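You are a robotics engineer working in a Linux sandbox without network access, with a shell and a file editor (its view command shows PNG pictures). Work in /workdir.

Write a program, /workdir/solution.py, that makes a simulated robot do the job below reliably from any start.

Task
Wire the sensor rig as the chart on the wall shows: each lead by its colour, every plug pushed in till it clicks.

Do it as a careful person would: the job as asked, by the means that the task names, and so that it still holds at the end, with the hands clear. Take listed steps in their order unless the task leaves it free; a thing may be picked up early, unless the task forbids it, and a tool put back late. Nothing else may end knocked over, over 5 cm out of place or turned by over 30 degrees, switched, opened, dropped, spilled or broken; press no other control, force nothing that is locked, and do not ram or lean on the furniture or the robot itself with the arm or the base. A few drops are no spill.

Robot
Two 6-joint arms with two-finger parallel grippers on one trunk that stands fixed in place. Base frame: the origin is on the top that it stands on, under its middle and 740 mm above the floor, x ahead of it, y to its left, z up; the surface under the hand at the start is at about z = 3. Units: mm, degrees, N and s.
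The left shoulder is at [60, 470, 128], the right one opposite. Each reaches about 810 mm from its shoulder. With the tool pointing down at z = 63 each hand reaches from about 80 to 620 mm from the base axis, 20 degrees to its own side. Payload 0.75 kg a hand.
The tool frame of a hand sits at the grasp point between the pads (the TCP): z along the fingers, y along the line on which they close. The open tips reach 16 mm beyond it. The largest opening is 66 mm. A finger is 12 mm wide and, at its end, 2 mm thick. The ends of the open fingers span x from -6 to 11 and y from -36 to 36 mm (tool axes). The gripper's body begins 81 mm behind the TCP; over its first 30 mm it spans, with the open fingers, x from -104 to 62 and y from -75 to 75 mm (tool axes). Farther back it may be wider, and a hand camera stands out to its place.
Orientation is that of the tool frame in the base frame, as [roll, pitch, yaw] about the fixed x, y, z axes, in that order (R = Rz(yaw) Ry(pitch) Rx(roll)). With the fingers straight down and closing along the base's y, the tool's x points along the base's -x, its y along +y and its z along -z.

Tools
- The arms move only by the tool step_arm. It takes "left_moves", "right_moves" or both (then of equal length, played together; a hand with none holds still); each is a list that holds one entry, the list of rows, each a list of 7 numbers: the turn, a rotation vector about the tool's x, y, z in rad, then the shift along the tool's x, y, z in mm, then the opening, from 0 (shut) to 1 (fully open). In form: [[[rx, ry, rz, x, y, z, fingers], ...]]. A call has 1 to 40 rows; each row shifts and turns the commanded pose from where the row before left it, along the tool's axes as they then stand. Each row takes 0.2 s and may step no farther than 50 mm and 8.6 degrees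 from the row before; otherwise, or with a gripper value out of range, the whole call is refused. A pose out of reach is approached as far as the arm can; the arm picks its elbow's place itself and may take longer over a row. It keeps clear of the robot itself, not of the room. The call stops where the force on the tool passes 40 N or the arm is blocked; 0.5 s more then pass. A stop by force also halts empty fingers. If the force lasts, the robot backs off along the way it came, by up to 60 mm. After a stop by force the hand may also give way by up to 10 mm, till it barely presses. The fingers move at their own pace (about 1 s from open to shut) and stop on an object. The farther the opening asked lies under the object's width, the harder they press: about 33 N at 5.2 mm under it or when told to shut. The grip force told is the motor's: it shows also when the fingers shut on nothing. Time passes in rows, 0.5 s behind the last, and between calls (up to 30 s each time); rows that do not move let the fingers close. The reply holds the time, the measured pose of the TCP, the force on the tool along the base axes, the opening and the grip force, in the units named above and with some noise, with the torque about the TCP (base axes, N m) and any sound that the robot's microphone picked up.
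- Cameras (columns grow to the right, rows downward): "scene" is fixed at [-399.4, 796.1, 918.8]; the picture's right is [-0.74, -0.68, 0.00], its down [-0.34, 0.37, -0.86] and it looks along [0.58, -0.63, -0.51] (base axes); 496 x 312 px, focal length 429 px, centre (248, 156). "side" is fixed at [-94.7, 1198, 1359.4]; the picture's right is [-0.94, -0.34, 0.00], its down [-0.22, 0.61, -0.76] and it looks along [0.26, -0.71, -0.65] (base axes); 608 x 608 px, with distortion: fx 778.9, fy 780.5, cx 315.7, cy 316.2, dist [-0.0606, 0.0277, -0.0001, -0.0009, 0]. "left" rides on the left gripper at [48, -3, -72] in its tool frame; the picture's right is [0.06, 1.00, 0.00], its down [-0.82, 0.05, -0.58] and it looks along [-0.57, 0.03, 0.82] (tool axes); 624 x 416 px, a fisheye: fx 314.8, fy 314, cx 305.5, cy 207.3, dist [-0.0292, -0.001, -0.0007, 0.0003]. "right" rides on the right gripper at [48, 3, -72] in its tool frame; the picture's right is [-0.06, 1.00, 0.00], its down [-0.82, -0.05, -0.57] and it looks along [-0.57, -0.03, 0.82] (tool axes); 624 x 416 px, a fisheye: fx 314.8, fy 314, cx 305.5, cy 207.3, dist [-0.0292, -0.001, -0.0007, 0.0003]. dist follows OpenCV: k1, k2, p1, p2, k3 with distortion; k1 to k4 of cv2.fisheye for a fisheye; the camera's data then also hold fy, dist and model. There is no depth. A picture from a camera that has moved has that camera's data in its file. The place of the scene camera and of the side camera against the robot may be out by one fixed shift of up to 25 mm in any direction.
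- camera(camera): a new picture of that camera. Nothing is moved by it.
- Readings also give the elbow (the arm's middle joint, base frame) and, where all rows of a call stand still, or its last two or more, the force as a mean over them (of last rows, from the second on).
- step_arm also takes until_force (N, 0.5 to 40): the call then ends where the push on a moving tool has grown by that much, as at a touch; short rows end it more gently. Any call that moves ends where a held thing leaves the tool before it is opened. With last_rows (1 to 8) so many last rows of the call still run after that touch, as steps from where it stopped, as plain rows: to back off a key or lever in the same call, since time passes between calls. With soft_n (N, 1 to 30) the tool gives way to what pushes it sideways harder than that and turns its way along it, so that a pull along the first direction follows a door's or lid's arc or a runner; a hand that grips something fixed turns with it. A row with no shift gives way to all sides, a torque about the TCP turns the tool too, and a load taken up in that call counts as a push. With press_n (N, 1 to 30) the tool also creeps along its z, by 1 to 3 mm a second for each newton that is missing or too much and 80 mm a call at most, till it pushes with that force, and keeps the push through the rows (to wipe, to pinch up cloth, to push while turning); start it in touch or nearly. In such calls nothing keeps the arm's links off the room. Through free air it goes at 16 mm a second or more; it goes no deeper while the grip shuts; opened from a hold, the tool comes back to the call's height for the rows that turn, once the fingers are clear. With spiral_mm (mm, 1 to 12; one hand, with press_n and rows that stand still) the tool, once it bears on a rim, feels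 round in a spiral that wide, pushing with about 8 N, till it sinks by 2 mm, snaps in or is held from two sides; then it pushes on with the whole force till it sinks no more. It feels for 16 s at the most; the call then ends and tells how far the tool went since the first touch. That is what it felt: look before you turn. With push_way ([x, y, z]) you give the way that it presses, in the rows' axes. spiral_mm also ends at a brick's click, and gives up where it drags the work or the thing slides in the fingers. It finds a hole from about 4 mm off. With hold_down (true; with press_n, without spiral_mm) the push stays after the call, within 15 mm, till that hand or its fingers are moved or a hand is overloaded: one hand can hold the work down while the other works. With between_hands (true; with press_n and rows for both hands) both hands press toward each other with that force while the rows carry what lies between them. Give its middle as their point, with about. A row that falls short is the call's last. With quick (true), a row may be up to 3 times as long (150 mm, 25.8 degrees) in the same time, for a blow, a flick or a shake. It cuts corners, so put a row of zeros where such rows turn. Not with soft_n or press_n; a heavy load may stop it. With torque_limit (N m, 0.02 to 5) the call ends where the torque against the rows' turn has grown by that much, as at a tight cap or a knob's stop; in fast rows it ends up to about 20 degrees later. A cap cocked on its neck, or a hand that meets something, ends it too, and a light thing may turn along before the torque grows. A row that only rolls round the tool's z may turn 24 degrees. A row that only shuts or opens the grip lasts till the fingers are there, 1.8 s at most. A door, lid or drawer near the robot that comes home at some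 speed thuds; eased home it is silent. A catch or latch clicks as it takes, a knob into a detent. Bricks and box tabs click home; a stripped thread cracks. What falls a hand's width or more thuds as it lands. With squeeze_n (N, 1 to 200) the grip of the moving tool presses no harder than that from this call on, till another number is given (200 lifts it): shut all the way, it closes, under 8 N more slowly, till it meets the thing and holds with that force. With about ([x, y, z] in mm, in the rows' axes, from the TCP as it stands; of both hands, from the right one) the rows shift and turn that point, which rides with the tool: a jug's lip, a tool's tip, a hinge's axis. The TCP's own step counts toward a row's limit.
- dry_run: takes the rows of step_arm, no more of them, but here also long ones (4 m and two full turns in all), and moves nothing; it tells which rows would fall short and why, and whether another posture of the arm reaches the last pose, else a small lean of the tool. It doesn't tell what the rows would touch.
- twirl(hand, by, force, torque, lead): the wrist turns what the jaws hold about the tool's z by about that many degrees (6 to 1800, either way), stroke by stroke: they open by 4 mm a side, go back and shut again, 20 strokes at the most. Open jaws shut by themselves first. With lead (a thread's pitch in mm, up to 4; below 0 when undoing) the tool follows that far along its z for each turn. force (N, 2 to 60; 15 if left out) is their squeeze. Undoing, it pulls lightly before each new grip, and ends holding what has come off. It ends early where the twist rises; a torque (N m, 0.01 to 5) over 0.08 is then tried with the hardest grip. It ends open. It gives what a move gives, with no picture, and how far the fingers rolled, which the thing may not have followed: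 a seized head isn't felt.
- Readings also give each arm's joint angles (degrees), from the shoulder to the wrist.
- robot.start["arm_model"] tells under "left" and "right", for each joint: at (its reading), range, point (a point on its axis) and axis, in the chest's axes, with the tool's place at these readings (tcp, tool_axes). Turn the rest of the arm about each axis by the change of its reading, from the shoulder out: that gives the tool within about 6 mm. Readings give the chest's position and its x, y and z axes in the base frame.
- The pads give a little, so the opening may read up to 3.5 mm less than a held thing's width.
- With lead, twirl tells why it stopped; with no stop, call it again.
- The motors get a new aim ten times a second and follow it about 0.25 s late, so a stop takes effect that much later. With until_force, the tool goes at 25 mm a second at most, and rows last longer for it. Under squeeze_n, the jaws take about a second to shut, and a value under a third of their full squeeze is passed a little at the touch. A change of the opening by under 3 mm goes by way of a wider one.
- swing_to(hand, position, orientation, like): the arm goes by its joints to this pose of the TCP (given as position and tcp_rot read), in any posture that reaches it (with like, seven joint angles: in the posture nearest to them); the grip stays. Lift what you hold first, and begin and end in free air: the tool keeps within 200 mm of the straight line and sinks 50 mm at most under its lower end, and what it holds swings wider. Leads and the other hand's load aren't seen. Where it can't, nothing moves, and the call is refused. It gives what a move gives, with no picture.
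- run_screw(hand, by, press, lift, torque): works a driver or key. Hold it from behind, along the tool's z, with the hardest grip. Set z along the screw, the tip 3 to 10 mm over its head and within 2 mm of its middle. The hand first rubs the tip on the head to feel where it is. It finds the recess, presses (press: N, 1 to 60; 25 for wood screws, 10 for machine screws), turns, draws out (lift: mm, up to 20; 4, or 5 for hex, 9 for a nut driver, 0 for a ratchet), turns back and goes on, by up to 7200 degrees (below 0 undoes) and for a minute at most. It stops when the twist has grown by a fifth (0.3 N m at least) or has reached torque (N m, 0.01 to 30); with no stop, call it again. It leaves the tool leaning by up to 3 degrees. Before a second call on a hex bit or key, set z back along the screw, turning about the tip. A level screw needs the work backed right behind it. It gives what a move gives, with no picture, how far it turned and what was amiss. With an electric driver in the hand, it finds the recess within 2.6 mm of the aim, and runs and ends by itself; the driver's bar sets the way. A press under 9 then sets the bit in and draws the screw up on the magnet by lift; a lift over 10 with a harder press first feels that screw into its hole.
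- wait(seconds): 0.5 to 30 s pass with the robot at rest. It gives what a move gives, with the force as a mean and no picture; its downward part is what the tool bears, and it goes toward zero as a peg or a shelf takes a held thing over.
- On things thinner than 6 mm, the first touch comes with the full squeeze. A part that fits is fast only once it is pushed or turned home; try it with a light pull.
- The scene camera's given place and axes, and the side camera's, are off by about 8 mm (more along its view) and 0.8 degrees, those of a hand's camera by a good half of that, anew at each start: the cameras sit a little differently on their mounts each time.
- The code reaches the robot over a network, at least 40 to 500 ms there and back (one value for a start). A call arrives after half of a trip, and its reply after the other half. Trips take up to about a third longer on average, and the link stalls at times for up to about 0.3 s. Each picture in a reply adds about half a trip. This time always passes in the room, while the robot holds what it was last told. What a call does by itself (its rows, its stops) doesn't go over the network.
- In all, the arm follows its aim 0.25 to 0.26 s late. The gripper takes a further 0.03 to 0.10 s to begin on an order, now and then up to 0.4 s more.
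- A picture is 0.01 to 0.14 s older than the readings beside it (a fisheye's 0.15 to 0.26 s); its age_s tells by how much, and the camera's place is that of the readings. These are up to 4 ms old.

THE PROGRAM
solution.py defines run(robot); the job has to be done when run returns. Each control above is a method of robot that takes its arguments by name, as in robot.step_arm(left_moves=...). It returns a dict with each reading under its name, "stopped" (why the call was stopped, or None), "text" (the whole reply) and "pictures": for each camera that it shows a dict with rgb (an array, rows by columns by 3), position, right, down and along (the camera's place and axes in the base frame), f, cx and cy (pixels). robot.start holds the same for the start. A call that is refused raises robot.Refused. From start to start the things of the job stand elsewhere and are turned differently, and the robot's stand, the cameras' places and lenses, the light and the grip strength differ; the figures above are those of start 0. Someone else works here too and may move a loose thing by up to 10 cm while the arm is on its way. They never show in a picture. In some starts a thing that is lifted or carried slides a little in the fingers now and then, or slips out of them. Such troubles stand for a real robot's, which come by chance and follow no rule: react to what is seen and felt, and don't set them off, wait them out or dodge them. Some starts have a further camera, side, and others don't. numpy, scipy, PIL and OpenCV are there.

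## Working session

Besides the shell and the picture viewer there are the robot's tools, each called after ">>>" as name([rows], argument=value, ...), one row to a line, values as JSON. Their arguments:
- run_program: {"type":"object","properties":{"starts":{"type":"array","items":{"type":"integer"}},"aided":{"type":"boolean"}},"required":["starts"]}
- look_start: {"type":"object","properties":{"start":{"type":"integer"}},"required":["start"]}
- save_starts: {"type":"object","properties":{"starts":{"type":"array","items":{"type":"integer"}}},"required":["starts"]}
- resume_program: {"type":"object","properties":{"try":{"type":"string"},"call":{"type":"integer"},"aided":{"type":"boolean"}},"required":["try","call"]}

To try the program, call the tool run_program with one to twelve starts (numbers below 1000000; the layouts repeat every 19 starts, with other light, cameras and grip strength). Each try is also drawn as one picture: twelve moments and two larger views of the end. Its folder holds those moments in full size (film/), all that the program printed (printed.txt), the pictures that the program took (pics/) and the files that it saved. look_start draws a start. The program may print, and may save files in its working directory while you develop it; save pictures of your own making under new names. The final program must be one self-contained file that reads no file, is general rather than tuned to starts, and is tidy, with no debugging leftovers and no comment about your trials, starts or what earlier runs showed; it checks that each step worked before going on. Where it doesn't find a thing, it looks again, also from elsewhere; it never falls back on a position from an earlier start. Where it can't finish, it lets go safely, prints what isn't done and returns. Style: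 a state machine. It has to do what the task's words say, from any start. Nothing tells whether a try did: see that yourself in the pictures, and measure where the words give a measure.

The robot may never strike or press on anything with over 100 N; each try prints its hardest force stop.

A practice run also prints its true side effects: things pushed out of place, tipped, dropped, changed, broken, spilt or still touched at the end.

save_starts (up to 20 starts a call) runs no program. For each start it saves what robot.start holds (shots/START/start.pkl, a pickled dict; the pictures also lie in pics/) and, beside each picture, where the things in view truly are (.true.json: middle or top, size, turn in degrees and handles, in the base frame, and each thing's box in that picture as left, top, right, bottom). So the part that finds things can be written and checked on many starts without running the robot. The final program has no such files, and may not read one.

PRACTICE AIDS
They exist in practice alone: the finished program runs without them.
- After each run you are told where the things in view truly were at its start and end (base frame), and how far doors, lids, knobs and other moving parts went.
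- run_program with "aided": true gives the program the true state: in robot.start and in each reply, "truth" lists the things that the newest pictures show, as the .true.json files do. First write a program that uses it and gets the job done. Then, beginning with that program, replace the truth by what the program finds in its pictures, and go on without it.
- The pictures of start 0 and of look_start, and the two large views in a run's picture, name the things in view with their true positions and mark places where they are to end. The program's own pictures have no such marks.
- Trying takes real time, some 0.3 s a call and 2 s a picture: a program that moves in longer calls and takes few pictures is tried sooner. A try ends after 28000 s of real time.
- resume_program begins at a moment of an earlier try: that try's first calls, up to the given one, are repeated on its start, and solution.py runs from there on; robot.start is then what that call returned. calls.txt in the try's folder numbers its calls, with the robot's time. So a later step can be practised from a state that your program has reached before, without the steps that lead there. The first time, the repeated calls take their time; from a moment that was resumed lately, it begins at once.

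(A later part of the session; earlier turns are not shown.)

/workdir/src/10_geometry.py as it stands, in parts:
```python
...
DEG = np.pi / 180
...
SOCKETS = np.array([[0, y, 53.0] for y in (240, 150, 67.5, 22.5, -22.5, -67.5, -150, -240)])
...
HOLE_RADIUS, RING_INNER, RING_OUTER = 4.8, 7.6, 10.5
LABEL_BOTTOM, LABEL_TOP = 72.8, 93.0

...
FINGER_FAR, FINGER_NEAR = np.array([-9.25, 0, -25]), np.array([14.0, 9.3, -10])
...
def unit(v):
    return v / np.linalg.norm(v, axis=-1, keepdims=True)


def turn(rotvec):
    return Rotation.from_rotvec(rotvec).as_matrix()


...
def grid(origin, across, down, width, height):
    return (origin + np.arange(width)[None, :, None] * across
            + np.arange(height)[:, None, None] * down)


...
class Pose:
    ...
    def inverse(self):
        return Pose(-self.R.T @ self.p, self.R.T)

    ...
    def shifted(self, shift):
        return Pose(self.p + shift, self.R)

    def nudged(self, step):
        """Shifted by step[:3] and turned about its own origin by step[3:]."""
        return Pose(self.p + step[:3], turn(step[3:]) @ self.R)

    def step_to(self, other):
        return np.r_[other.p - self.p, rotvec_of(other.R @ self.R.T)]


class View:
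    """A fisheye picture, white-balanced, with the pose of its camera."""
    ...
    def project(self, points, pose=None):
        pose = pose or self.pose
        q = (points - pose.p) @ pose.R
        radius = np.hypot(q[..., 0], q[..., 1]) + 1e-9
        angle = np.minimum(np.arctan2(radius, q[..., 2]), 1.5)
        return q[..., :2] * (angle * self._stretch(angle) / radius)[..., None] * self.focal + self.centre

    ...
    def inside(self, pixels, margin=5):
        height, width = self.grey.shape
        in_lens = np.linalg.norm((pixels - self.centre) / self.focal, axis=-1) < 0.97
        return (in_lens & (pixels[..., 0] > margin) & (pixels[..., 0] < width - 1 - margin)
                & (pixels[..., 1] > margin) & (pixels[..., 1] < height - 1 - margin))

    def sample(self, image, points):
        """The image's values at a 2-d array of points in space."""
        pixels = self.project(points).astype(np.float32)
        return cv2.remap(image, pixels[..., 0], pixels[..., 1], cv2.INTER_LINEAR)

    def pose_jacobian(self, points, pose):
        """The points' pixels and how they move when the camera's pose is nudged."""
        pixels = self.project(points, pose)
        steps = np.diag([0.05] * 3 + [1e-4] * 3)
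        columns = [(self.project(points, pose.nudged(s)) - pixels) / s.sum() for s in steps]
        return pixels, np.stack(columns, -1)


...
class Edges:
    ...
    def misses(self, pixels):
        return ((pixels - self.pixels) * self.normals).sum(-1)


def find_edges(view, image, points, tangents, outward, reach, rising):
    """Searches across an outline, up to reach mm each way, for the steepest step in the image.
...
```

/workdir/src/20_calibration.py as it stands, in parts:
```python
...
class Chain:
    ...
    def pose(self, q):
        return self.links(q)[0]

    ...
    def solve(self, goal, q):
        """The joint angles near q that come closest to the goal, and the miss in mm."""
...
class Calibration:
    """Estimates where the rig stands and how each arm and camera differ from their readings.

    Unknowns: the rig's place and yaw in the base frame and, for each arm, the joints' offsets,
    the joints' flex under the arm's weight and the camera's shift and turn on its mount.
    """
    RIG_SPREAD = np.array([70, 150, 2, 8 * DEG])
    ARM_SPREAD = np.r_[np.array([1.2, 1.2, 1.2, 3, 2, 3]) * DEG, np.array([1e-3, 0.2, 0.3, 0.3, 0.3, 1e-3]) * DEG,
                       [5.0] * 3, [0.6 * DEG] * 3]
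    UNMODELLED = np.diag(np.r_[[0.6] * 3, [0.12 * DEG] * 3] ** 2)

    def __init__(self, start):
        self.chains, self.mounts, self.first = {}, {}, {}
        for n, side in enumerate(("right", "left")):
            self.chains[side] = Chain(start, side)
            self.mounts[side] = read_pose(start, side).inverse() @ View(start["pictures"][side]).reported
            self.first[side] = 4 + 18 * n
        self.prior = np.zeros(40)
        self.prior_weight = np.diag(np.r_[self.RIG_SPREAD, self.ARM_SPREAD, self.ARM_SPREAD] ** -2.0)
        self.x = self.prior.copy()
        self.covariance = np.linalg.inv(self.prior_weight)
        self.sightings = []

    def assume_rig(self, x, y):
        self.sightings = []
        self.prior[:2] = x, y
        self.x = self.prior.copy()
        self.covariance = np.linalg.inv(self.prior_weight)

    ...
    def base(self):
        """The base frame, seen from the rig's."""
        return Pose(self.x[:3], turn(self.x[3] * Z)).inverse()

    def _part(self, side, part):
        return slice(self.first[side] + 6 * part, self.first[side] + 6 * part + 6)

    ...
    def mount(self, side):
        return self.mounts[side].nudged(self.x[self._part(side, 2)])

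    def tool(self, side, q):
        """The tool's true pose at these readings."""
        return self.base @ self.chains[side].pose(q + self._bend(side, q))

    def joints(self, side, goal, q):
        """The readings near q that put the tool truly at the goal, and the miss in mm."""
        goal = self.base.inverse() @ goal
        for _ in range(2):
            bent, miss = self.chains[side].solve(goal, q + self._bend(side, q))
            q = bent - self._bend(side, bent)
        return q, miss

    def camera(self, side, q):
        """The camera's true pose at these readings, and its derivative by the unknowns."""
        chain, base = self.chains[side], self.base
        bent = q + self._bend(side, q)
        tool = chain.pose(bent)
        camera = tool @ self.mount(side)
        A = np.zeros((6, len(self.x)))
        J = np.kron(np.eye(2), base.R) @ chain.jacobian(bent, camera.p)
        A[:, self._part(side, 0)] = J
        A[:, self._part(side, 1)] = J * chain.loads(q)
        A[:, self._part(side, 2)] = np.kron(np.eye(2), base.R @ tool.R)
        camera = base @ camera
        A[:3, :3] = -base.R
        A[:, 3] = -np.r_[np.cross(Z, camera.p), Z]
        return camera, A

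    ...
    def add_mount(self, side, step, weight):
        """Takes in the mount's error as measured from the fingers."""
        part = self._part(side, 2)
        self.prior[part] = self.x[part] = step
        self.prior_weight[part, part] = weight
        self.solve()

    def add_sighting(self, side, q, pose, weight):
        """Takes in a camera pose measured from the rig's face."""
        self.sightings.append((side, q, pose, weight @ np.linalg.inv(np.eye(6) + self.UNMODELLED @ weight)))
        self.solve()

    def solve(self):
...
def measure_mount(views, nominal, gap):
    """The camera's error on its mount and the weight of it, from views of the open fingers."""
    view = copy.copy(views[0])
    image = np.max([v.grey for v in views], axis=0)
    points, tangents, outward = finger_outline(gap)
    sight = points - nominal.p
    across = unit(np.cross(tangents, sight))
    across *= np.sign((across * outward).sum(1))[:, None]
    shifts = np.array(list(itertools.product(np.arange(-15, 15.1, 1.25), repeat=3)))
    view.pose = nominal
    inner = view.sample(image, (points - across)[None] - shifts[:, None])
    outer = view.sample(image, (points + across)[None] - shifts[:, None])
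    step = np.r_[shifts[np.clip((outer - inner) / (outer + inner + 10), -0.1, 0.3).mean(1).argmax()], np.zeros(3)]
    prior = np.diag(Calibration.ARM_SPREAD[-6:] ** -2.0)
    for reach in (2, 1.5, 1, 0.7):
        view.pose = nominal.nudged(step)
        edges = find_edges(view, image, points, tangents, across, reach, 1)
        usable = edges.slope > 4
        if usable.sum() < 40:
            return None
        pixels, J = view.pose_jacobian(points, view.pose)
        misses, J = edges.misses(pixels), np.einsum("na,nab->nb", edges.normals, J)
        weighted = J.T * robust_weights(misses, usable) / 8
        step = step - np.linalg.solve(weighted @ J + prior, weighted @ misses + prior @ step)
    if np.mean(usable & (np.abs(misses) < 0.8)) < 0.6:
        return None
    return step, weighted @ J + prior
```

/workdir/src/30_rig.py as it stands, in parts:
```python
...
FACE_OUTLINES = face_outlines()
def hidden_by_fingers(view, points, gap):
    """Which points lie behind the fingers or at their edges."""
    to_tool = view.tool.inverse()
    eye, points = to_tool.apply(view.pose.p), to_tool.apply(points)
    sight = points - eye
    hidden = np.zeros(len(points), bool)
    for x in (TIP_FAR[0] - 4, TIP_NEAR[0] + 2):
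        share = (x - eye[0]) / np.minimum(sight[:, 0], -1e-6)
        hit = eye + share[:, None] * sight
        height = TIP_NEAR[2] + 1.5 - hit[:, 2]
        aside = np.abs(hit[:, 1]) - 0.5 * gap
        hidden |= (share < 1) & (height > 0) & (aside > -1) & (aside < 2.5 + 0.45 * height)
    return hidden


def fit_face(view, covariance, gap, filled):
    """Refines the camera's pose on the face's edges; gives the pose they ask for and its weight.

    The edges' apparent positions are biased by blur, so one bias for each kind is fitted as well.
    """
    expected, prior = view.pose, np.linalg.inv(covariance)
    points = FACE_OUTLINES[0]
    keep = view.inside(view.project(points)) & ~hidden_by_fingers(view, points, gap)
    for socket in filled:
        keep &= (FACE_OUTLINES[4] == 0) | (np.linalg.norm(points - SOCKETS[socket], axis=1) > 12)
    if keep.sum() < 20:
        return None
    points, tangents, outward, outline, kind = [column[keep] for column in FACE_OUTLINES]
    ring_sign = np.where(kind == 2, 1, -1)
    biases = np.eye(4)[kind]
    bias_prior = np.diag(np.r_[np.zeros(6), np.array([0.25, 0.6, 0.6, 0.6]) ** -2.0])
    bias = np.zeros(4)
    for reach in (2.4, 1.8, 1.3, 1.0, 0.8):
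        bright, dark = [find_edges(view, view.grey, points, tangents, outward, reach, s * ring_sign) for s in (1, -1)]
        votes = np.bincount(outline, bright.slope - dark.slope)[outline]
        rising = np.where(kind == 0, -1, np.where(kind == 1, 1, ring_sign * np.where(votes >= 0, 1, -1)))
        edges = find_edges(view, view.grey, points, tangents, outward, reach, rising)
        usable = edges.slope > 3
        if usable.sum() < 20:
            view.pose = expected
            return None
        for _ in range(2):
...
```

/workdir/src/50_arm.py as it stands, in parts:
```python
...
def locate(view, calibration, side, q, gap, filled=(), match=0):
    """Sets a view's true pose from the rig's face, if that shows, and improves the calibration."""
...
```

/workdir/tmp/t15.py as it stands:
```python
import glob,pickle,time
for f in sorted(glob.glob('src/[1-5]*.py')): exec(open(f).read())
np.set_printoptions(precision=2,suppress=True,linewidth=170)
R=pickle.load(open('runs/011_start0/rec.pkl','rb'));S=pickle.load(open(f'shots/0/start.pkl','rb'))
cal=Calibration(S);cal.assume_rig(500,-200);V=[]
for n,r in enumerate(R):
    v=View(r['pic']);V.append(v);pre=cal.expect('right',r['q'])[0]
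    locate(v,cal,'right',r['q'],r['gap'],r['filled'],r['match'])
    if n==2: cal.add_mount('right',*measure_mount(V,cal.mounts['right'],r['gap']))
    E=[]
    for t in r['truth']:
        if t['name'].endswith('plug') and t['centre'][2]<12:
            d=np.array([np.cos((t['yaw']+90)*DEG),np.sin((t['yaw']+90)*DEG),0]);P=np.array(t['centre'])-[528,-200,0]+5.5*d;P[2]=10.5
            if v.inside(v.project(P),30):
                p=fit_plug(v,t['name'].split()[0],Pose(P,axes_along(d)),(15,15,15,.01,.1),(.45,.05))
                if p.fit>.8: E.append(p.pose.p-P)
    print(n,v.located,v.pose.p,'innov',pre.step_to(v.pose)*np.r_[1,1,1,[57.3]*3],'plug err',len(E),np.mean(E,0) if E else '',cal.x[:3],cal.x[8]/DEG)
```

View /workdir/tmp/a.png

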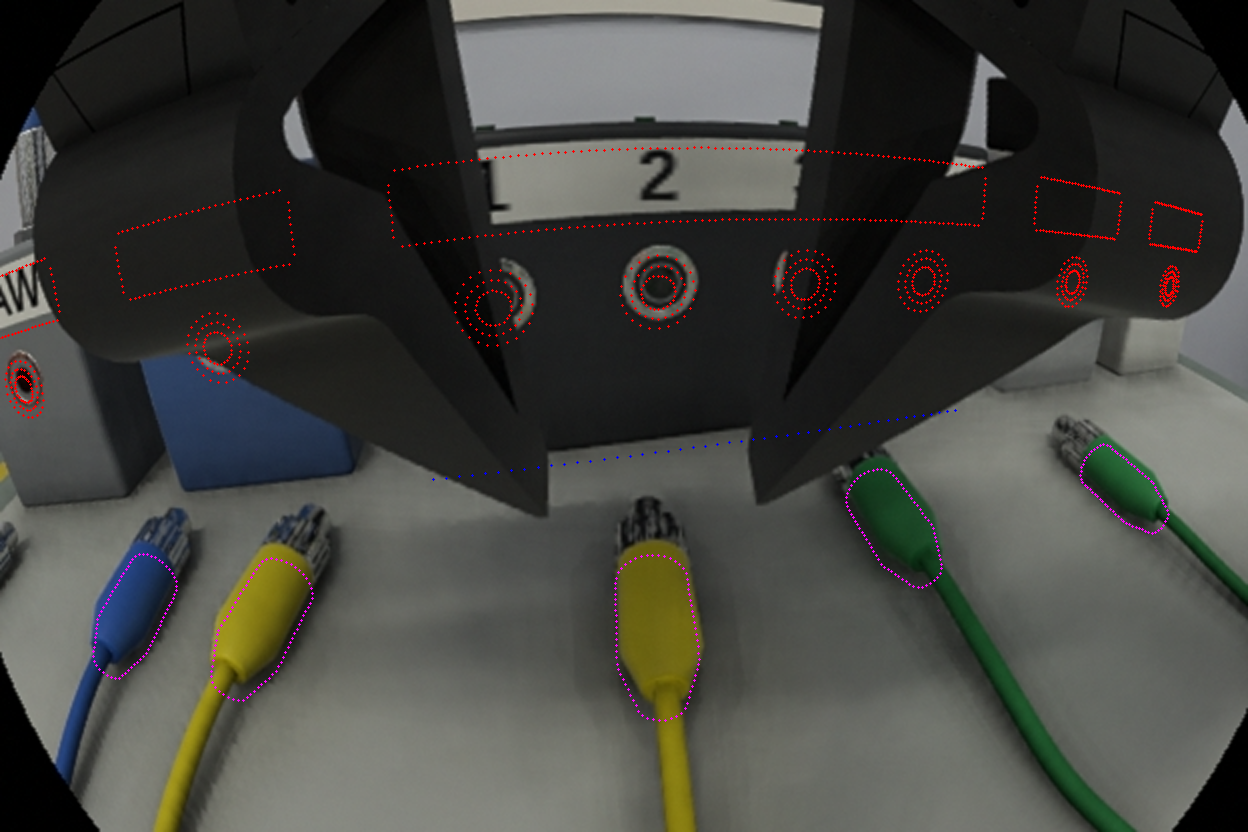

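```bash
cd /workdir && python3 - <<'E'
s=open('src/30_rig.py').read()
s=s.replace('''        hidden |= (share < 1) & (height > 0) & (aside > -1) & (aside < 2.5 + 0.45 * height)
    return hidden
''','''        beside_blade = (aside > 2.5 + 0.45 * height) & (hit[:, 2] > FINGER_NEAR[2] + 3)
        hidden |= (share < 1) & (height > 0) & (aside > -1) & ~beside_blade
    return hidden


def face_shift(view, points, outward, outline, kind):
    """The shift along the face that lays its outlines best on the picture."""
    steps = np.arange(-4.8, 4.9, 0.6)
    shifts = np.array([y * Y + z * Z for y in steps for z in steps])
    inner, outer = [view.sample(view.grey, (points + 0.8 * s * outward)[None] + shifts[:, None]) for s in (-1, 1)]
    contrast = np.clip((outer - inner) / (outer + inner + 20), -0.3, 0.3)
    score = -0.1 * np.linalg.norm(shifts, axis=1)
    for number in np.unique(outline):
        total = contrast[:, outline == number].sum(1)
        score += {0: -total, 1: total}.get(kind[outline == number][0], np.abs(total))
    return shifts[score.argmax()]
''')
s=s.replace('''    ring_sign = np.where(kind == 2, 1, -1)
''','''    shift = face_shift(view, points, outward, outline, kind)
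    view.pose = expected.shifted(-shift)
    prior = np.linalg.inv(covariance + np.outer(np.r_[shift, 0, 0, 0], np.r_[shift, 0, 0, 0]))
    ring_sign = np.where(kind == 2, 1, -1)
''').replace("    expected, prior = view.pose, np.linalg.inv(covariance)\n","    expected = view.pose\n").replace("for reach in (2.4, 1.8, 1.3, 1.0, 0.8):\n        bright","for reach in (1.8, 1.3, 1.0, 0.8):\n        bright")
open('src/30_rig.py','w').write(s)
E
python3 tmp/t15.py; python3 tmp/t10.py
```

```text
0 True [-315.01   -2.01  261.77] innov [-21.51  -4.71  -1.13  -2.26   1.13   1.59] plug err 6 [ 3.15  1.23 -2.22] [ 519.02 -203.51   -0.22] 1.1122185903187307
1 True [-246.86    2.49  300.19] innov [-3.84 -0.19  0.24  0.22 -0.19  0.09] plug err 6 [ 0.62  1.13 -0.11] [ 520.38 -205.38   -0.33] 1.3480413062028542
2 True [-244.01 -146.21  195.45] innov [-2.36 -1.44 -0.15 -0.22 -0.04  0.15] plug err 6 [ 1.14  1.57 -0.34] [ 521.31 -200.04    0.17] 1.5902217875789608
3 True [-281.68    6.1   289.82] innov [-0.17  0.23  0.31 -0.07 -0.01  0.13] plug err 5 [ 0.94  0.03 -0.24] [ 521.28 -200.3     0.16] 1.6481782840757462
4 True [-267.72    3.68  257.63] innov [-0.15  0.12 -0.44 -0.04  0.04  0.04] plug err 8 [ 1.35  1.21 -0.63] [ 521.35 -200.35    0.17] 1.6473903800393541
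5 True [-163.71   63.65   94.53] innov [-0.92  0.71 -3.49 -0.14  0.05  0.03] plug err 5 [ 0.89 -0.13  0.31] [ 521.89 -200.93   -0.01] 1.5976688678043052
6 True [-160.65   61.16  117.54] innov [-0.24 -0.01 -1.11 -0.01  0.03  0.  ] plug err 4 [ 0.93 -0.41  0.01] [ 522.01 -200.86   -0.08] 1.5838131401367839
7 True [-139.06   27.85   93.35] innov [-0.26 -0.05 -0.63 -0.    0.03 -0.  ] plug err 2 [ 0.73 -0.5   0.48] [ 522.12 -200.87   -0.11] 1.581279824744811
8 True [-108.44   26.72   93.66] innov [-0.18 -0.2  -0.38 -0.01  0.01 -0.01] plug err 0  [ 522.21 -200.78   -0.11] 1.582006857536762
9 True [-132.72   28.22  158.58] innov [-0.23 -0.34 -0.93  0.01 -0.17 -0.09] plug err 0  [ 522.72 -200.32    0.47] 1.6389359450958634
10 True [-267.9     4.45  255.27] innov [ 0.11  0.03  0.16  0.01 -0.01 -0.  ] plug err 7 [ 1.49  1.32 -1.  ] [ 522.68 -200.34    0.41] 1.634002277501251
11 True [-144.18   -1.14   96.03] innov [-0.42  0.59 -0.46 -0.02  0.03  0.  ] plug err 2 [ 0.92 -0.08  0.04] [ 522.66 -200.57    0.47] 1.616181523228307
12 True [-143.97   -4.59  119.42] innov [-0.21  0.45 -0.82 -0.02  0.03  0.03] plug err 1 [ 1.17 -0.62 -0.77] [ 522.66 -200.69    0.54] 1.6140882359762896
13 True [-139.03  -17.72   95.18] innov [-0.04 -0.23 -0.38 -0.    0.02 -0.  ] plug err 1 [ 0.98 -0.2  -0.26] [ 522.72 -200.63    0.57] 1.6259072523646683
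14 True [-118.18  -19.23   97.42] innov [-0.15 -0.   -0.38 -0.01  0.03  0.  ] plug err 0  [ 522.76 -200.65    0.6 ] 1.6310872639176586
15 True [-134.24  -26.43  159.92] innov [-0.32 -0.3  -0.99 -0.08 -0.01 -0.06] plug err 0  [ 522.88 -200.52    0.8 ] 1.6298854783179926
16 True [-267.87    3.53  255.04] innov [ 0.01 -0.06  0.45  0.02 -0.02 -0.03] plug err 7 [ 1.57  0.99 -1.07] [ 522.87 -200.54    0.75] 1.6363202627099953
17 True [-155.83  -88.89  100.05] innov [-0.42  0.12 -0.87 -0.06  0.03  0.01] plug err 2 [ 0.38 -0.33  0.4 ] [ 522.88 -200.66    1.  ] 1.6506060509125302
18 True [-156.67  -88.01  119.03] innov [-0.23  0.14 -0.92 -0.07  0.03  0.02] plug err 1 [ 0.34  0.   -0.27] [ 522.93 -200.72    1.2 ] 1.6707188156262962
19 True [-140.38 -236.55   95.15] innov [ 0.24 -0.6  -0.48 -0.    0.02 -0.01] plug err 0  [ 523.29 -200.42    1.25] 1.6868748768899908
20 False [-110.54 -235.75   98.05] innov [0. 0. 0. 0. 0. 0.] plug err 0  [ 523.29 -200.42    1.25] 1.6868748768899908
21 True [-134.96 -239.5   157.17] innov [-0.07 -0.42 -1.87 -0.25 -0.09  0.01] plug err 0  [ 523.59 -200.14    2.16] 1.6375480275807357
22 True [-267.95    4.53  243.76] innov [-0.21 -0.02  0.52 -0.03 -0.01  0.01] plug err 5 [ 1.29  1.3  -0.97] [ 523.6  -200.19    2.  ] 1.659673164828229
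23 True [-258.26  -51.29  105.05] innov [ 0.16  0.56 -0.45 -0.02  0.02  0.05] plug err 2 [0.48 0.22 0.2 ] [ 523.65 -200.13    2.08] 1.6416096795311037
24 True [-258.77  -55.89  119.39] innov [ 0.07  0.53 -0.77  0.01  0.02  0.04] plug err 2 [ 2.1   0.12 -0.93] [ 523.66 -200.07    2.19] 1.6049796785826596
25 True [-139.84  -62.28   94.64] innov [ 0.25  0.09 -0.31  0.    0.    0.01] plug err 1 [ 0.4   0.02 -0.37] [ 523.69 -200.08    2.24] 1.6212172047920135
26 True [-110.57  -63.39   95.87] innov [-0.14 -0.03 -0.24  0.01  0.02 -0.  ] plug err 1 [ 0.19  0.16 -0.34] [ 523.71 -200.08    2.23] 1.620496292319587
27 True [-132.49  -63.5   156.  ] innov [ 0.02 -0.41 -1.08 -0.02  0.04 -0.03] plug err 0  [ 523.72 -200.04    2.23] 1.6232200291396914
0 right mount [ 0.49  1.82  2.86 -0.65  0.15 -0.13] [0.37 0.48 0.32 0.21 0.32 0.19]
  located 36 36 t 0.12 err vs BA mean [ 0.04 -0.04 -0.15  0.03 -0.04 -0.  ] sd [0.56 0.41 0.62 0.05 0.19 0.07] 
  first [ 0.78  0.    0.66  0.04  0.24 -0.01] [ 1.01  0.28  0.65 -0.03  0.31 -0.04] [ 0.71  1.06  0.45 -0.11  0.13 -0.15] 
  innov sd [0.26 0.51 0.43 0.06 0.03 0.04] rig [ 524.2  -198.81    2.2     0.  ]
0 left mount [-1.39 -0.73  2.62  0.53 -0.18 -0.4 ] [0.34 0.47 0.3  0.23 0.29 0.17]
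  located 21 22 t 0.15 err vs BA mean [ 0.55 -0.18  1.45  0.03  0.32  0.01] sd [0.7  0.58 1.46 0.13 0.4  0.08] 
  first [ 1.53 -0.86  4.12  0.05  0.87  0.12] [ 1.1  -0.27  2.    0.03  0.35  0.02] [ 2.63 -2.31  6.44  0.52  1.82  0.22] 
  innov sd [0.22 0.41 0.68 0.08 0.03 0.05] rig [ 524.19 -198.37    1.28    0.  ]
4 right mount [-3.67  6.63 -2.67 -0.77 -0.2   0.21] [0.63 0.84 0.73 0.43 0.49 0.29]
  located 36 36 t 0.12 err vs BA mean [ 0.11  0.35 -0.77 -0.01 -0.19 -0.06] sd [0.49 0.52 0.55 0.07 0.17 0.08] 
  first [-0.43  0.33 -2.19 -0.03 -0.52 -0.05] [ 0.33  0.61 -0.46 -0.02 -0.06 -0.08] [ 0.03  0.66 -0.01 -0.08 -0.   -0.07] 
  innov sd [0.19 0.25 0.29 0.04 0.03 0.04] rig [ 472.81 -194.7     1.13    0.01]
4 left mount [-0.28  2.6   1.01 -0.31 -0.17  0.19] [0.31 0.4  0.28 0.18 0.26 0.15]
  located 22 22 t 0.15 err vs BA mean [ 0.73 -0.69  0.43  0.01  0.12  0.08] sd [0.46 0.38 0.53 0.07 0.14 0.06] 
  first [ 1.55 -1.23  1.89  0.08  0.43  0.12] [ 1.45 -1.5   0.84  0.13  0.32  0.19] [ 1.05 -0.81  0.55  0.01  0.21  0.12] 
  innov sd [0.22 0.3  0.24 0.06 0.03 0.05] rig [ 477.99 -203.15    1.93   -0.01]
7 right mount [ 4.25  1.74 -7.08 -0.5   0.03  0.09] [0.41 0.51 0.38 0.23 0.31 0.18]
  located 36 36 t 0.12 err vs BA mean [-0.17 -0.04 -0.13  0.02 -0.08 -0.01] sd [0.59 0.35 0.77 0.05 0.22 0.06] 
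  first [-0.01  0.12  0.77 -0.03  0.15 -0.06] [ 0.51 -0.73  0.74  0.05  0.15  0.11] [ 1.07 -0.58  1.01  0.08  0.32  0.07] 
  innov sd [0.26 0.36 0.37 0.06 0.03 0.04] rig [ 471.21 -187.88    0.52    0.02]
7 left mount [ 2.97  3.09 -4.72 -0.16  0.16 -0.48] [0.39 0.51 0.32 0.22 0.3  0.18]
  located 21 22 t 0.15 err vs BA mean [ 0.28 -0.13  1.4   0.    0.3   0.06] sd [0.31 0.18 0.52 0.03 0.1  0.04] 
  first [ 0.63  0.07  0.62 -0.02  0.19  0.03] [-0.1   0.02  0.67  0.03  0.08  0.02] [-0.13 -0.09  2.47 -0.09  0.5   0.09] 
  innov sd [0.33 0.19 0.45 0.06 0.05 0.04] rig [ 476.25 -195.58    0.39    0.  ]
```

```bash
cd /workdir && cat > tmp/t17.py <<'E'
import glob,pickle,time
for f in sorted(glob.glob('src/[1-5]*.py')): exec(open(f).read())
np.set_printoptions(precision=2,suppress=True,linewidth=170)
def views():
    R=pickle.load(open('runs/011_start0/rec.pkl','rb'));S=pickle.load(open(f'shots/0/start.pkl','rb'))
    cal=Calibration(S);cal.assume_rig(500,-200);V=[]
    for n,r in enumerate(R):
        v=View(r['pic']);V.append(v);v.gap=r['gap'];v.filled=r['filled'];v.q=r['q']
        locate(v,cal,'right',r['q'],r['gap'],r['filled'],r['match'])
        if n==2: cal.add_mount('right',*measure_mount(V,cal.mounts['right'],r['gap']))
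    yield cal,V
    for st in (0,4,7):
        D=pickle.load(open(f'tmp/d{st}.pkl','rb'));S=pickle.load(open(f'shots/{st}/start.pkl','rb'))
        cal=Calibration(S);cal.assume_rig(500,-170);side='right';V=[]
        rs=[r for r in D['rec'] if r['side']==side and r['pic'] is not None]
        rs.sort(key=lambda r:len(r.get('sock',{}))<6)
        cal.add_mount(side,*measure_mount([View(r['pic']) for r in rs[:3]],cal.mounts[side],rs[0]['read'][side+'_finger_gap']))
        for n,r in enumerate(rs):
            v=View(r['pic']);q=np.radians(r['read'][side+'_joint angles'])[cal.chains[side].used]
            q=cal.chains[side].solve(v.reported@cal.mounts[side].inverse(),q)[0];v.gap=66;v.filled=();v.q=q
            locate(v,cal,side,q,66,match=(6 if n==0 else 3 if n<3 else 0));V.append(v)
        yield cal,V
names='holex inx outx labx botz topz holer inr outr b0 b1 b2 b3'.split();print(names)
for cal,V in views():
    HH=np.eye(13)*.05;bb=np.zeros(13);HH[3,3]=1e4
    for v in V:
        if not v.located: continue
        P=FACE_OUTLINES[0];keep=v.inside(v.project(P))&~hidden_by_fingers(v,P,v.gap)
        for s in v.filled: keep&=(FACE_OUTLINES[4]==0)|(np.linalg.norm(P-SOCKETS[s],axis=1)>12)
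        P,T,O,ol,kind=[c[keep] for c in FACE_OUTLINES];rs=np.where(kind==2,1,-1)
        br,dk=[find_edges(v,v.grey,P,T,O,1.2,s*rs) for s in (1,-1)]
        votes=np.bincount(ol,br.slope-dk.slope)[ol];ri=np.where(kind==0,-1,np.where(kind==1,1,rs*np.where(votes>=0,1,-1)))
        e=find_edges(v,v.grey,P,T,O,1.2,ri);us=e.slope>5
        px,J=v.pose_jacobian(P,v.pose);J=np.einsum('na,nab->nb',e.normals,J);m=e.misses(px)
        def d(D): return (e.misses(v.project(P+.05*D))-m)/.05
        G=np.column_stack([d(X)*(kind==k) for k in (1,2,3,0)]+[d(Z)*(kind==0)*(O[:,2]==s) for s in (-1,1)]+[d(O)*(kind==k) for k in (1,2,3)]+[kind==k for k in range(4)])
        A=np.hstack([J,G]);w=us/(1+(m/.8)**2)/.1/5
        H=(A.T*w)@A;b=(A.T*w)@m;H[:6,:6]+=np.diag(np.r_[[3]*3,[.5*DEG]*3]**-2.)
        K=H[6:,:6]@np.linalg.inv(H[:6,:6]);HH+=H[6:,6:]-K@H[:6,6:];bb+=b[6:]-K@b[:6]
    print(-np.linalg.solve(HH,bb))
E
python3 tmp/t17.py
```

```text
['holex', 'inx', 'outx', 'labx', 'botz', 'topz', 'holer', 'inr', 'outr', 'b0', 'b1', 'b2', 'b3']
[-0.16  0.25  0.18  0.    0.18 -0.05 -0.1   0.24 -0.14  0.2  -0.09 -0.36  0.38]
[-0.27  0.21  0.16 -0.    0.08 -0.11 -0.12  0.26 -0.2   0.17 -0.17 -0.28  0.38]
[-0.17  0.31  0.25 -0.    0.13 -0.06 -0.23  0.28 -0.18  0.22 -0.08 -0.34  0.4 ]
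[-0.12  0.26  0.23 -0.    0.14 -0.08 -0.23  0.31 -0.13  0.11  0.02 -0.29  0.25]
```

```bash
cd /workdir && python3 - <<'E'
s=open('src/10_geometry.py').read()
s=s.replace("LABEL_BOTTOM, LABEL_TOP = 72.8, 93.0","LABEL_BOTTOM, LABEL_TOP = 73.0, 93.0")
open('src/10_geometry.py','w').write(s)
s=open('src/20_calibration.py').read()
s=s.replace('''        """Takes in a camera pose measured from the rig's face."""
        self.sightings.append((side, q, pose, weight @ np.linalg.inv(np.eye(6) + self.UNMODELLED @ weight)))
''','''        """Takes in a camera pose measured from the rig's face, which is too low to tell its pitch well."""
        swing = np.r_[np.cross(Y, pose.p - 65 * Z), Y] * 0.5 * DEG
        noise = self.UNMODELLED + np.outer(swing, swing)
        self.sightings.append((side, q, pose, weight @ np.linalg.inv(np.eye(6) + noise @ weight)))
''')
open('src/20_calibration.py','w').write(s)
E
python3 tmp/t15.py | cut -c1-150
```

```text
0 True [-314.51   -2.02  262.64] innov [-21.01  -4.72  -0.26  -2.26   1.28   1.6 ] plug err 6 [ 3.16  1.28 -2.15] [ 518.88 -203.51   -0.22] 1.13165943
1 True [-246.74    2.56  300.43] innov [-3.81 -0.12  0.26  0.19 -0.17  0.06] plug err 6 [0.57 1.15 0.02] [ 519.69 -205.64   -0.33] 1.427532991853236
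2 True [-243.88 -146.22  195.71] innov [-2.4  -1.3  -0.15 -0.25 -0.11  0.13] plug err 6 [ 1.16  1.63 -0.24] [ 521.29 -200.09   -0.05] 1.60817438497331
3 True [-281.44    6.1   290.13] innov [ 0.02  0.23  0.45 -0.07  0.02  0.13] plug err 5 [ 0.95  0.03 -0.13] [ 521.23 -200.31   -0.06] 1.66369209836285
4 True [-267.56    3.67  257.98] innov [-0.05  0.1  -0.25 -0.04  0.08  0.04] plug err 8 [ 1.29  1.2  -0.49] [ 521.25 -200.37   -0.1 ] 1.66650962618168
5 True [-164.03   63.69   94.58] innov [-1.33  0.76 -3.62 -0.14 -0.    0.05] plug err 5 [ 0.61 -0.07  0.39] [ 522.16 -200.96    0.01] 1.57646458385168
6 True [-160.73   61.1   117.43] innov [-0.05 -0.11 -1.14 -0.03  0.02  0.01] plug err 4 [ 0.94 -0.47  0.05] [ 522.25 -200.86    0.05] 1.58139796500009
7 True [-139.35   27.85   93.29] innov [-0.35 -0.09 -0.56 -0.    0.03 -0.  ] plug err 2 [ 0.5  -0.5   0.53] [ 522.39 -200.85    0.06] 1.56904055652934
8 True [-108.47   26.72   93.61] innov [ 0.04 -0.24 -0.32 -0.    0.01 -0.02] plug err 0  [ 522.48 -200.69    0.1 ] 1.5827885559131796
9 True [-132.66   28.29  158.71] innov [ 0.03 -0.26 -0.69 -0.01 -0.06 -0.11] plug err 0  [ 522.58 -200.49    0.26] 1.6087276713777754
10 True [-267.78    4.49  255.54] innov [0.2  0.04 0.34 0.02 0.01 0.  ] plug err 7 [ 1.45  1.32 -0.89] [ 522.55 -200.51    0.2 ] 1.6050914422801816
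11 True [-144.39   -1.1    96.2 ] innov [-0.58  0.58 -0.42 -0.03  0.03  0.02] plug err 2 [ 0.68 -0.05  0.17] [ 522.55 -200.74    0.33] 1.5795796613975
12 True [-143.99   -4.58  119.52] innov [-0.14  0.43 -0.81 -0.05  0.02  0.03] plug err 1 [ 1.12 -0.67 -0.64] [ 522.6  -200.83    0.49] 1.5868325371575
13 True [-139.23  -17.69   95.29] innov [-0.12 -0.24 -0.33 -0.    0.02 -0.  ] plug err 1 [ 0.76 -0.19 -0.15] [ 522.66 -200.78    0.52] 1.5928624854876
14 True [-118.11  -19.18   97.48] innov [ 0.07 -0.01 -0.38 -0.    0.02  0.  ] plug err 0  [ 522.73 -200.75    0.59] 1.6092351774913283
15 True [-134.26  -26.4   159.99] innov [-0.24 -0.32 -0.95 -0.08  0.   -0.06] plug err 0  [ 522.87 -200.6     0.82] 1.6093713624579002
16 True [-267.89    3.56  255.14] innov [ 0.06 -0.05  0.59  0.02  0.   -0.03] plug err 7 [ 1.55  1.01 -0.99] [ 522.86 -200.63    0.76] 1.6161803377433
17 True [-156.08  -88.74  100.16] innov [-0.54  0.23 -0.74 -0.05  0.04  0.02] plug err 2 [ 0.13 -0.18  0.53] [ 522.86 -200.76    1.08] 1.6210841363503
18 True [-156.69  -88.03  118.95] innov [-0.08  0.05 -0.95 -0.08  0.01  0.04] plug err 1 [ 0.39 -0.   -0.25] [ 523.01 -200.76    1.4 ] 1.6517088589041
19 True [-140.54 -236.49   94.98] innov [ 0.26 -0.63 -0.51 -0.01  0.   -0.01] plug err 0  [ 523.43 -200.41    1.54] 1.669151413188118
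20 False [-110.73 -235.69   97.88] innov [0. 0. 0. 0. 0. 0.] plug err 0  [ 523.43 -200.41    1.54] 1.669151413188118
21 True [-135.15 -239.5   157.1 ] innov [-0.02 -0.47 -1.7  -0.24 -0.1   0.01] plug err 0  [ 523.93 -200.06    2.64] 1.641590586844075
22 True [-268.28    4.53  243.41] innov [-0.17 -0.02  0.58 -0.03  0.01  0.01] plug err 5 [ 1.28  1.29 -0.96] [ 523.94 -200.1     2.51] 1.6590300587814
23 True [-258.52  -51.12  104.66] innov [ 0.1   0.56 -0.46 -0.01  0.02  0.04] plug err 2 [ 0.34  0.37 -0.02] [ 523.99 -200.04    2.61] 1.6372484935467
24 True [-259.01  -55.78  119.  ] innov [ 0.07  0.49 -0.75  0.01  0.02  0.04] plug err 2 [ 2.03  0.15 -1.05] [ 523.98 -199.99    2.69] 1.6015166144667
25 True [-140.13  -62.24   94.41] innov [ 0.16  0.04 -0.24  0.    0.01  0.01] plug err 1 [ 0.26  0.01 -0.33] [ 524.01 -199.99    2.73] 1.6130604296856
26 True [-110.61  -63.35   95.67] innov [ 0.05 -0.05 -0.17  0.02  0.02 -0.01] plug err 1 [ 0.35  0.17 -0.33] [ 524.02 -199.99    2.73] 1.6165373680324
27 True [-132.61  -63.39  155.93] innov [ 0.17 -0.31 -0.82 -0.02  0.1  -0.05] plug err 0  [ 524.05 -199.94    2.77] 1.61967545076005
```

```bash
cd /workdir && cat > tmp/t18.py <<'E'
exec(open('tmp/t17.py').read().split("names=")[0])
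from scipy.optimize import least_squares
Calibration.UNMODELLED=np.diag(np.r_[[0.3]*3,[0.06*DEG]*3]**2)
G=list(views())
sets=[(G[0][0],G[0][0].sightings+G[1][0].sightings),(G[2][0],G[2][0].sightings),(G[3][0],G[3][0].sightings)]
pickle.dump([(c.x,c.prior,c.prior_weight,[(q,p.p,p.R,w) for _,q,p,w in s]) for c,s in sets],open('tmp/sight.pkl','wb'))
E
python3 tmp/t18.py
cat > tmp/t19.py <<'E'
import glob,pickle,time
for f in sorted(glob.glob('src/[1-5]*.py')): exec(open(f).read())
np.set_printoptions(precision=2,suppress=True,linewidth=170)
from scipy.optimize import least_squares
for st,(x0,prior,PW,S) in zip((0,4,7),pickle.load(open('tmp/sight.pkl','rb'))):
    cal=Calibration(pickle.load(open(f'shots/{st}/start.pkl','rb')));ch=cal.chains['right'];P0=ch.points.copy();T0=ch.tool
    L=np.linalg.cholesky(PW[:22,:22]).T
    Ws=[]
    for q,p,R,w in S:
        e,U=np.linalg.eigh((w+w.T)/2);Ws.append((U*np.sqrt(np.maximum(e,0))).T)
    loads=[ch.loads(q) for q,*_ in S]
    def res(x,mode):
        e=x[22:];out=[L@(x[:22]-prior[:22]),e/3];base=Pose(x[:3],turn(x[3]*Z)).inverse();mount=cal.mounts['right'].nudged(x[16:22])
        ch.points=P0.copy();ch.tool=T0
        if mode=='len':
            ch.points[2:]+=e[0]*unit(P0[2]-P0[1]);d=e[0]*unit(P0[2]-P0[1])+e[1]*unit(P0[4]-P0[2]);ch.points[3:]=P0[3:]+d;ch.tool=T0.shifted(d)
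        if mode=='tilt': base=base@Pose(np.zeros(3),turn(np.r_[e[:2],0]*DEG*.3))
        for (q,p,R,w),W,l in zip(S,Ws,loads):
            b=q+x[4:10]+x[10:16]*l
            if mode=='scale': b=b+e[:6]*.01*(q-ch.home)
            if mode=='sign': b=b+e[:6]*.1*DEG*np.tanh(l/.2)
            c=base@ch.pose(b)@mount
            out.append(W@c.step_to(Pose(p,R)))
        return np.concatenate(out)
    for mode in ('none','len','tilt','scale','sign'):
        r=least_squares(res,np.r_[x0[:22],np.zeros(6)],args=(mode,),x_scale='jac',max_nfev=6)
        print(st,len(S),mode,round(2*r.cost),r.x[:3],r.x[4:10]/DEG,r.x[10:16]/DEG,r.x[22:])
E
python3 tmp/t19.py
```

```text
0 64 none 230 [ 524.05 -199.31    4.78] [ 0.03 -0.33  0.06  0.13  1.44 -3.17] [ 0.   -0.   -0.05  0.27  0.5  -0.  ] [0. 0. 0. 0. 0. 0.]
0 64 len 217 [ 524.17 -199.17    4.14] [ 0.03 -0.72 -0.01  0.13  1.46 -3.19] [-0.    0.02  0.05  0.24  0.32 -0.  ] [-0.29  1.73  0.    0.    0.    0.  ]
0 64 tilt 179 [ 524.63 -199.3    -0.38] [ 0.04 -0.39 -0.02  0.13  1.44 -3.3 ] [-0.    0.01 -0.02  0.25  0.4  -0.  ] [0.34 1.78 0.   0.   0.   0.  ]
0 64 scale 207 [ 525.24 -199.26    5.27] [ 0.04 -0.44 -0.37  0.08  1.58 -3.08] [ 0.    0.05 -0.    0.01  0.37  0.  ] [-0.25 -0.5   0.23 -0.48 -0.02 -0.34]
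0 64 sign 226 [ 524.01 -199.34    4.71] [ 0.03 -0.3   0.08  0.12  1.44 -3.17] [-0.   -0.   -0.05  0.09  0.28 -0.  ] [-0.   -0.19  0.05  0.89  0.87 -0.01]
4 36 none 58 [ 472.75 -194.79    2.03] [-0.04 -0.26  0.31  2.02  0.46 -1.82] [-0.   -0.02 -0.03 -0.17  0.06 -0.  ] [0. 0. 0. 0. 0. 0.]
4 36 len 55 [ 472.91 -194.61    1.35] [-0.04 -0.47  0.26  2.02  0.47 -1.87] [ 0.   -0.    0.02 -0.17  0.02 -0.  ] [-0.42  1.    0.    0.    0.    0.  ]
4 36 tilt 45 [ 473.   -194.92   -0.59] [-0.04 -0.23  0.28  2.01  0.44 -1.9 ] [ 0.   -0.01 -0.02 -0.12  0.07 -0.  ] [0.47 0.58 0.   0.   0.   0.  ]
4 36 scale 54 [ 472.23 -194.85    1.91] [-0.04 -0.03  0.32  1.99  0.37 -1.79] [-0.   -0.1   0.02 -0.17 -0.01 -0.  ] [ 0.13  0.89 -0.13 -0.1  -0.15 -0.02]
4 36 sign 58 [ 472.74 -194.79    1.99] [-0.04 -0.24  0.29  2.02  0.46 -1.83] [ 0.   -0.02 -0.03 -0.24  0.02 -0.  ] [-0.   -0.15  0.18  0.34  0.16 -0.01]
7 36 none 90 [ 471.27 -187.91    2.12] [-0.06 -0.23 -0.15  4.14  1.34 -2.17] [-0.   -0.01 -0.06  0.08  0.14 -0.  ] [0. 0. 0. 0. 0. 0.]
7 36 len 84 [ 471.45 -187.74    1.55] [-0.06 -0.55 -0.19  4.14  1.35 -2.19] [-0.    0.01  0.01  0.07  0.04 -0.  ] [-0.2   1.49  0.    0.    0.    0.  ]
7 36 tilt 46 [ 471.49 -188.12   -2.29] [-0.04 -0.12 -0.2   4.11  1.3  -2.33] [-0.    0.   -0.05  0.17  0.16 -0.  ] [0.96 0.72 0.   0.   0.   0.  ]
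7 36 scale 80 [ 470.99 -188.16    2.21] [-0.06  0.04 -0.28  4.09  1.29 -2.09] [ 0.   -0.11  0.01 -0.05  0.01 -0.  ] [ 0.09  1.08 -0.1  -0.33 -0.17 -0.13]
7 36 sign 90 [ 471.27 -187.92    2.13] [-0.06 -0.22 -0.14  4.15  1.33 -2.17] [ 0.   -0.01 -0.06  0.19  0.11 -0.  ] [-0.   -0.14 -0.09 -0.41  0.09 -0.07]
```

```bash
cd /workdir && python3 - <<'E'
s=open('src/20_calibration.py').read()
s=s.replace('''    the joints' flex under the arm's weight and the camera's shift and turn on its mount.
''','''    the joints' flex under the arm's weight, the camera's shift and turn on its mount and the
    arm's shift and turn on its seat.
''')
old=s[s.index("    ARM_SPREAD = "):s.index("    UNMODELLED")]
s=s.replace(old,'''    OFFSET_SPREAD = np.array([1.2, 1.2, 1.2, 3, 2, 3]) * DEG
    FLEX_SPREAD = np.array([1e-3, 0.15, 0.2, 0.3, 0.4, 1e-3]) * DEG
    MOUNT_SPREAD = np.r_[[5.0] * 3, [0.6 * DEG] * 3]
    SEAT_SPREAD = np.r_[[1.0] * 3, [0.5 * DEG] * 3]
''')
s=s.replace("self.first[side] = 4 + 18 * n","self.first[side] = 4 + 24 * n")
s=s.replace('''        self.prior = np.zeros(40)
        self.prior_weight = np.diag(np.r_[self.RIG_SPREAD, self.ARM_SPREAD, self.ARM_SPREAD] ** -2.0)
''','''        arm = np.r_[self.OFFSET_SPREAD, self.FLEX_SPREAD, self.MOUNT_SPREAD, self.SEAT_SPREAD]
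        self.prior_weight = np.diag(np.r_[self.RIG_SPREAD, arm, arm] ** -2.0)
        self.prior = np.zeros(len(self.prior_weight))
''')
s=s.replace('''    def tool(self, side, q):
        """The tool's true pose at these readings."""
        return self.base @ self.chains''','''    def seat(self, side):
        """The frame of an arm's readings, seen from the rig's."""
        foot = Pose(self.chains[side].points[0], np.eye(3))
        return self.base @ foot.nudged(self.x[self._part(side, 3)]) @ foot.inverse()

    def tool(self, side, q):
        """The tool's true pose at these readings."""
        return self.seat(side) @ self.chains''')
s=s.replace("goal = self.base.inverse() @ goal","goal = self.seat(side).inverse() @ goal")
s=s.replace("chain, base = self.chains[side], self.base","chain, base = self.chains[side], self.seat(side)")
s=s.replace('''        camera = base @ camera
''','''        swing = np.block([[np.eye(3), np.cross(camera.p - chain.points[0], np.eye(3))], [np.zeros((3, 3)), np.eye(3)]])
        A[:, self._part(side, 3)] = np.kron(np.eye(2), base.R) @ swing
        camera = base @ camera
''')
s=s.replace("Calibration.ARM_SPREAD[-6:]","Calibration.MOUNT_SPREAD")
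open('src/20_calibration.py','w').write(s)
E
cat > tmp/t20.py <<'E'
import glob,pickle,time
for f in sorted(glob.glob('src/[1-5]*.py')): exec(open(f).read())
cal=Calibration(pickle.load(open(f'shots/0/start.pkl','rb')));cal.assume_rig(500,-200);q=cal.chains['right'].home
c,A=cal.camera('right',q)
for i in range(28):
    cal.x[i]+=1e-4;d=c.step_to(cal.camera('right',q)[0])/1e-4;cal.x[i]-=1e-4
    if np.abs(d-A[:,i]).max()>.01*np.abs(d).max()+1e-3: print(i,d,A[:,i])
E
python3 tmp/t20.py; python3 tmp/t15.py | cut -c1-140
```

```text
0 True [-314.51   -2.02  262.65] innov [-21.01  -4.72  -0.25  -2.26   1.28   1.6 ] plug err 6 [ 3.17  1.28 -2.15] [ 518.96 -203.3    -0.22] 
1 True [-246.71    2.44  300.45] innov [-3.78 -0.18  0.27  0.2  -0.16  0.07] plug err 6 [0.58 1.13 0.01] [ 519.42 -205.23   -0.32] 1.4144182
2 True [-244.02 -146.28  195.5 ] innov [-2.46 -1.08 -0.39 -0.26 -0.13  0.13] plug err 6 [ 1.14  1.6  -0.25] [ 521.52 -199.87   -0.25] 1.6447
3 True [-281.42    6.2   290.2 ] innov [ 0.22  0.21  0.64 -0.06  0.05  0.14] plug err 5 [ 0.91  0.05 -0.09] [ 521.49 -200.03   -0.29] 1.6993
4 True [-267.57    3.72  257.97] innov [-0.01  0.11 -0.2  -0.04  0.07  0.04] plug err 8 [ 1.28  1.2  -0.49] [ 521.53 -200.08   -0.33] 1.7036
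5 True [-164.07   63.73   94.61] innov [-1.2   0.85 -3.31 -0.13  0.04  0.05] plug err 5 [ 0.55 -0.04  0.41] [ 522.85 -200.42   -0.47] 1.6525
6 True [-160.78   61.24  117.59] innov [-0.07  0.02 -1.05 -0.04  0.03 -0.01] plug err 4 [ 0.82 -0.4   0.09] [ 522.95 -200.34   -0.45] 1.6608
7 True [-139.35   27.89   93.36] innov [-0.28 -0.05 -0.45 -0.    0.03  0.  ] plug err 2 [ 0.47 -0.5   0.56] [ 523.12 -200.28   -0.49] 1.6552
8 True [-108.45   26.7    93.67] innov [ 0.1  -0.18 -0.19  0.    0.01 -0.02] plug err 0  [ 523.21 -200.15   -0.48] 1.67187339760409
9 True [-132.63   28.3   158.74] innov [-0.11 -0.1  -0.74  0.   -0.11 -0.09] plug err 0  [ 523.35 -200.01   -0.39] 1.7045255249242446
10 True [-267.39    4.31  256.07] innov [ 0.16 -0.01  0.26  0.01  0.01  0.  ] plug err 7 [ 1.42  1.31 -0.79] [ 523.35 -200.     -0.43] 1.703
11 True [-144.34   -1.08   96.38] innov [-0.45  0.55 -0.23 -0.01  0.04  0.02] plug err 2 [ 0.65 -0.08  0.24] [ 523.4  -200.13   -0.39] 1.683
12 True [-143.87   -4.57  119.78] innov [-0.08  0.45 -0.63 -0.01  0.03  0.03] plug err 1 [ 1.03 -0.65 -0.51] [ 523.48 -200.2    -0.32] 1.690
13 True [-139.15  -17.66   95.49] innov [-0.06 -0.26 -0.19 -0.    0.01 -0.01] plug err 1 [ 0.72 -0.21 -0.05] [ 523.54 -200.15   -0.32] 1.694
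14 True [-118.05  -19.22   97.66] innov [ 0.09 -0.01 -0.2  -0.    0.01  0.  ] plug err 0  [ 523.59 -200.11   -0.3 ] 1.7079984522156852
15 True [-134.15  -26.39  160.13] innov [-0.39 -0.06 -0.88 -0.04 -0.07 -0.05] plug err 0  [ 523.71 -200.02   -0.19] 1.716095303981291
16 True [-267.18    3.21  256.12] innov [ 0.01 -0.1   0.5   0.01  0.01 -0.03] plug err 7 [ 1.46  0.95 -0.8 ] [ 523.74 -200.04   -0.23] 1.725
17 True [-155.98  -88.72  100.53] innov [-0.47  0.2  -0.35 -0.02  0.04  0.01] plug err 2 [ 0.06 -0.23  0.55] [ 523.69 -200.08   -0.09] 1.721
18 True [-156.53  -88.    119.48] innov [-0.04  0.1  -0.52 -0.04  0.02  0.03] plug err 1 [ 0.3   0.   -0.25] [ 523.83 -200.05    0.01] 1.745
19 True [-140.49 -236.45   95.22] innov [ 0.44 -0.24  0.1  -0.01 -0.05 -0.01] plug err 0  [ 524.04 -199.9    -0.06] 1.7433902516203819
20 False [-110.84 -235.96   97.53] innov [0. 0. 0. 0. 0. 0.] plug err 0  [ 524.04 -199.9    -0.06] 1.7433902516203819
21 True [-135.   -239.38  157.62] innov [ 0.19  0.02 -0.83 -0.12 -0.09 -0.05] plug err 0  [ 524.23 -199.68    0.1 ] 1.7305511818364117
22 True [-267.16    4.07  245.03] innov [-0.25 -0.07  0.28 -0.05 -0.02  0.01] plug err 5 [ 1.1   1.26 -0.53] [ 524.26 -199.68    0.09] 1.742
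23 True [-258.21  -50.91  106.49] innov [ 0.08  0.14 -0.42  0.    0.04  0.03] plug err 2 [0.02 0.46 1.22] [ 524.24 -199.62    0.18] 1.718598
24 True [-258.65  -55.49  120.83] innov [ 0.05  0.36 -0.64  0.01  0.03  0.02] plug err 2 [ 1.81  0.32 -0.3 ] [ 524.19 -199.56    0.24] 1.685
25 True [-139.93  -62.15   95.06] innov [ 0.17 -0.06 -0.18 -0.    0.01 -0.  ] plug err 1 [ 0.19  0.08 -0.22] [ 524.21 -199.56    0.26] 1.696
26 True [-110.41  -63.22   96.15] innov [ 0.1  -0.    0.02  0.02  0.01 -0.01] plug err 1 [ 0.2   0.29 -0.19] [ 524.2  -199.56    0.24] 1.697
27 True [-132.24  -63.37  156.5 ] innov [ 0.05 -0.1  -0.63 -0.02  0.05 -0.05] plug err 0  [ 524.24 -199.54    0.21] 1.7028030890193473
```

```bash
cd /workdir && cat > tmp/t21.py <<'E'
exec(open('tmp/t17.py').read().split("names=")[0])
cal,V=next(views())
out=[]
for v in (V[0],):
    wall=v.sample(v.rgb,grid(np.array([150,250,420.]),-Y*.7,-Z*.7,715,500))
    face=v.sample(v.rgb,grid(np.array([0,280,110.]),-Y*.4,-Z*.4,1400,200))
top=np.zeros((500,1400,3));top[:,:715]=wall;top[:416,715:715+624]=V[0].rgb[::-1,::-1]
cv2.imwrite('tmp/a.png',np.vstack([top,face])[...,::-1].clip(0,255).astype(np.uint8))
E
python3 tmp/t21.py
```

```text
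(no output)
```

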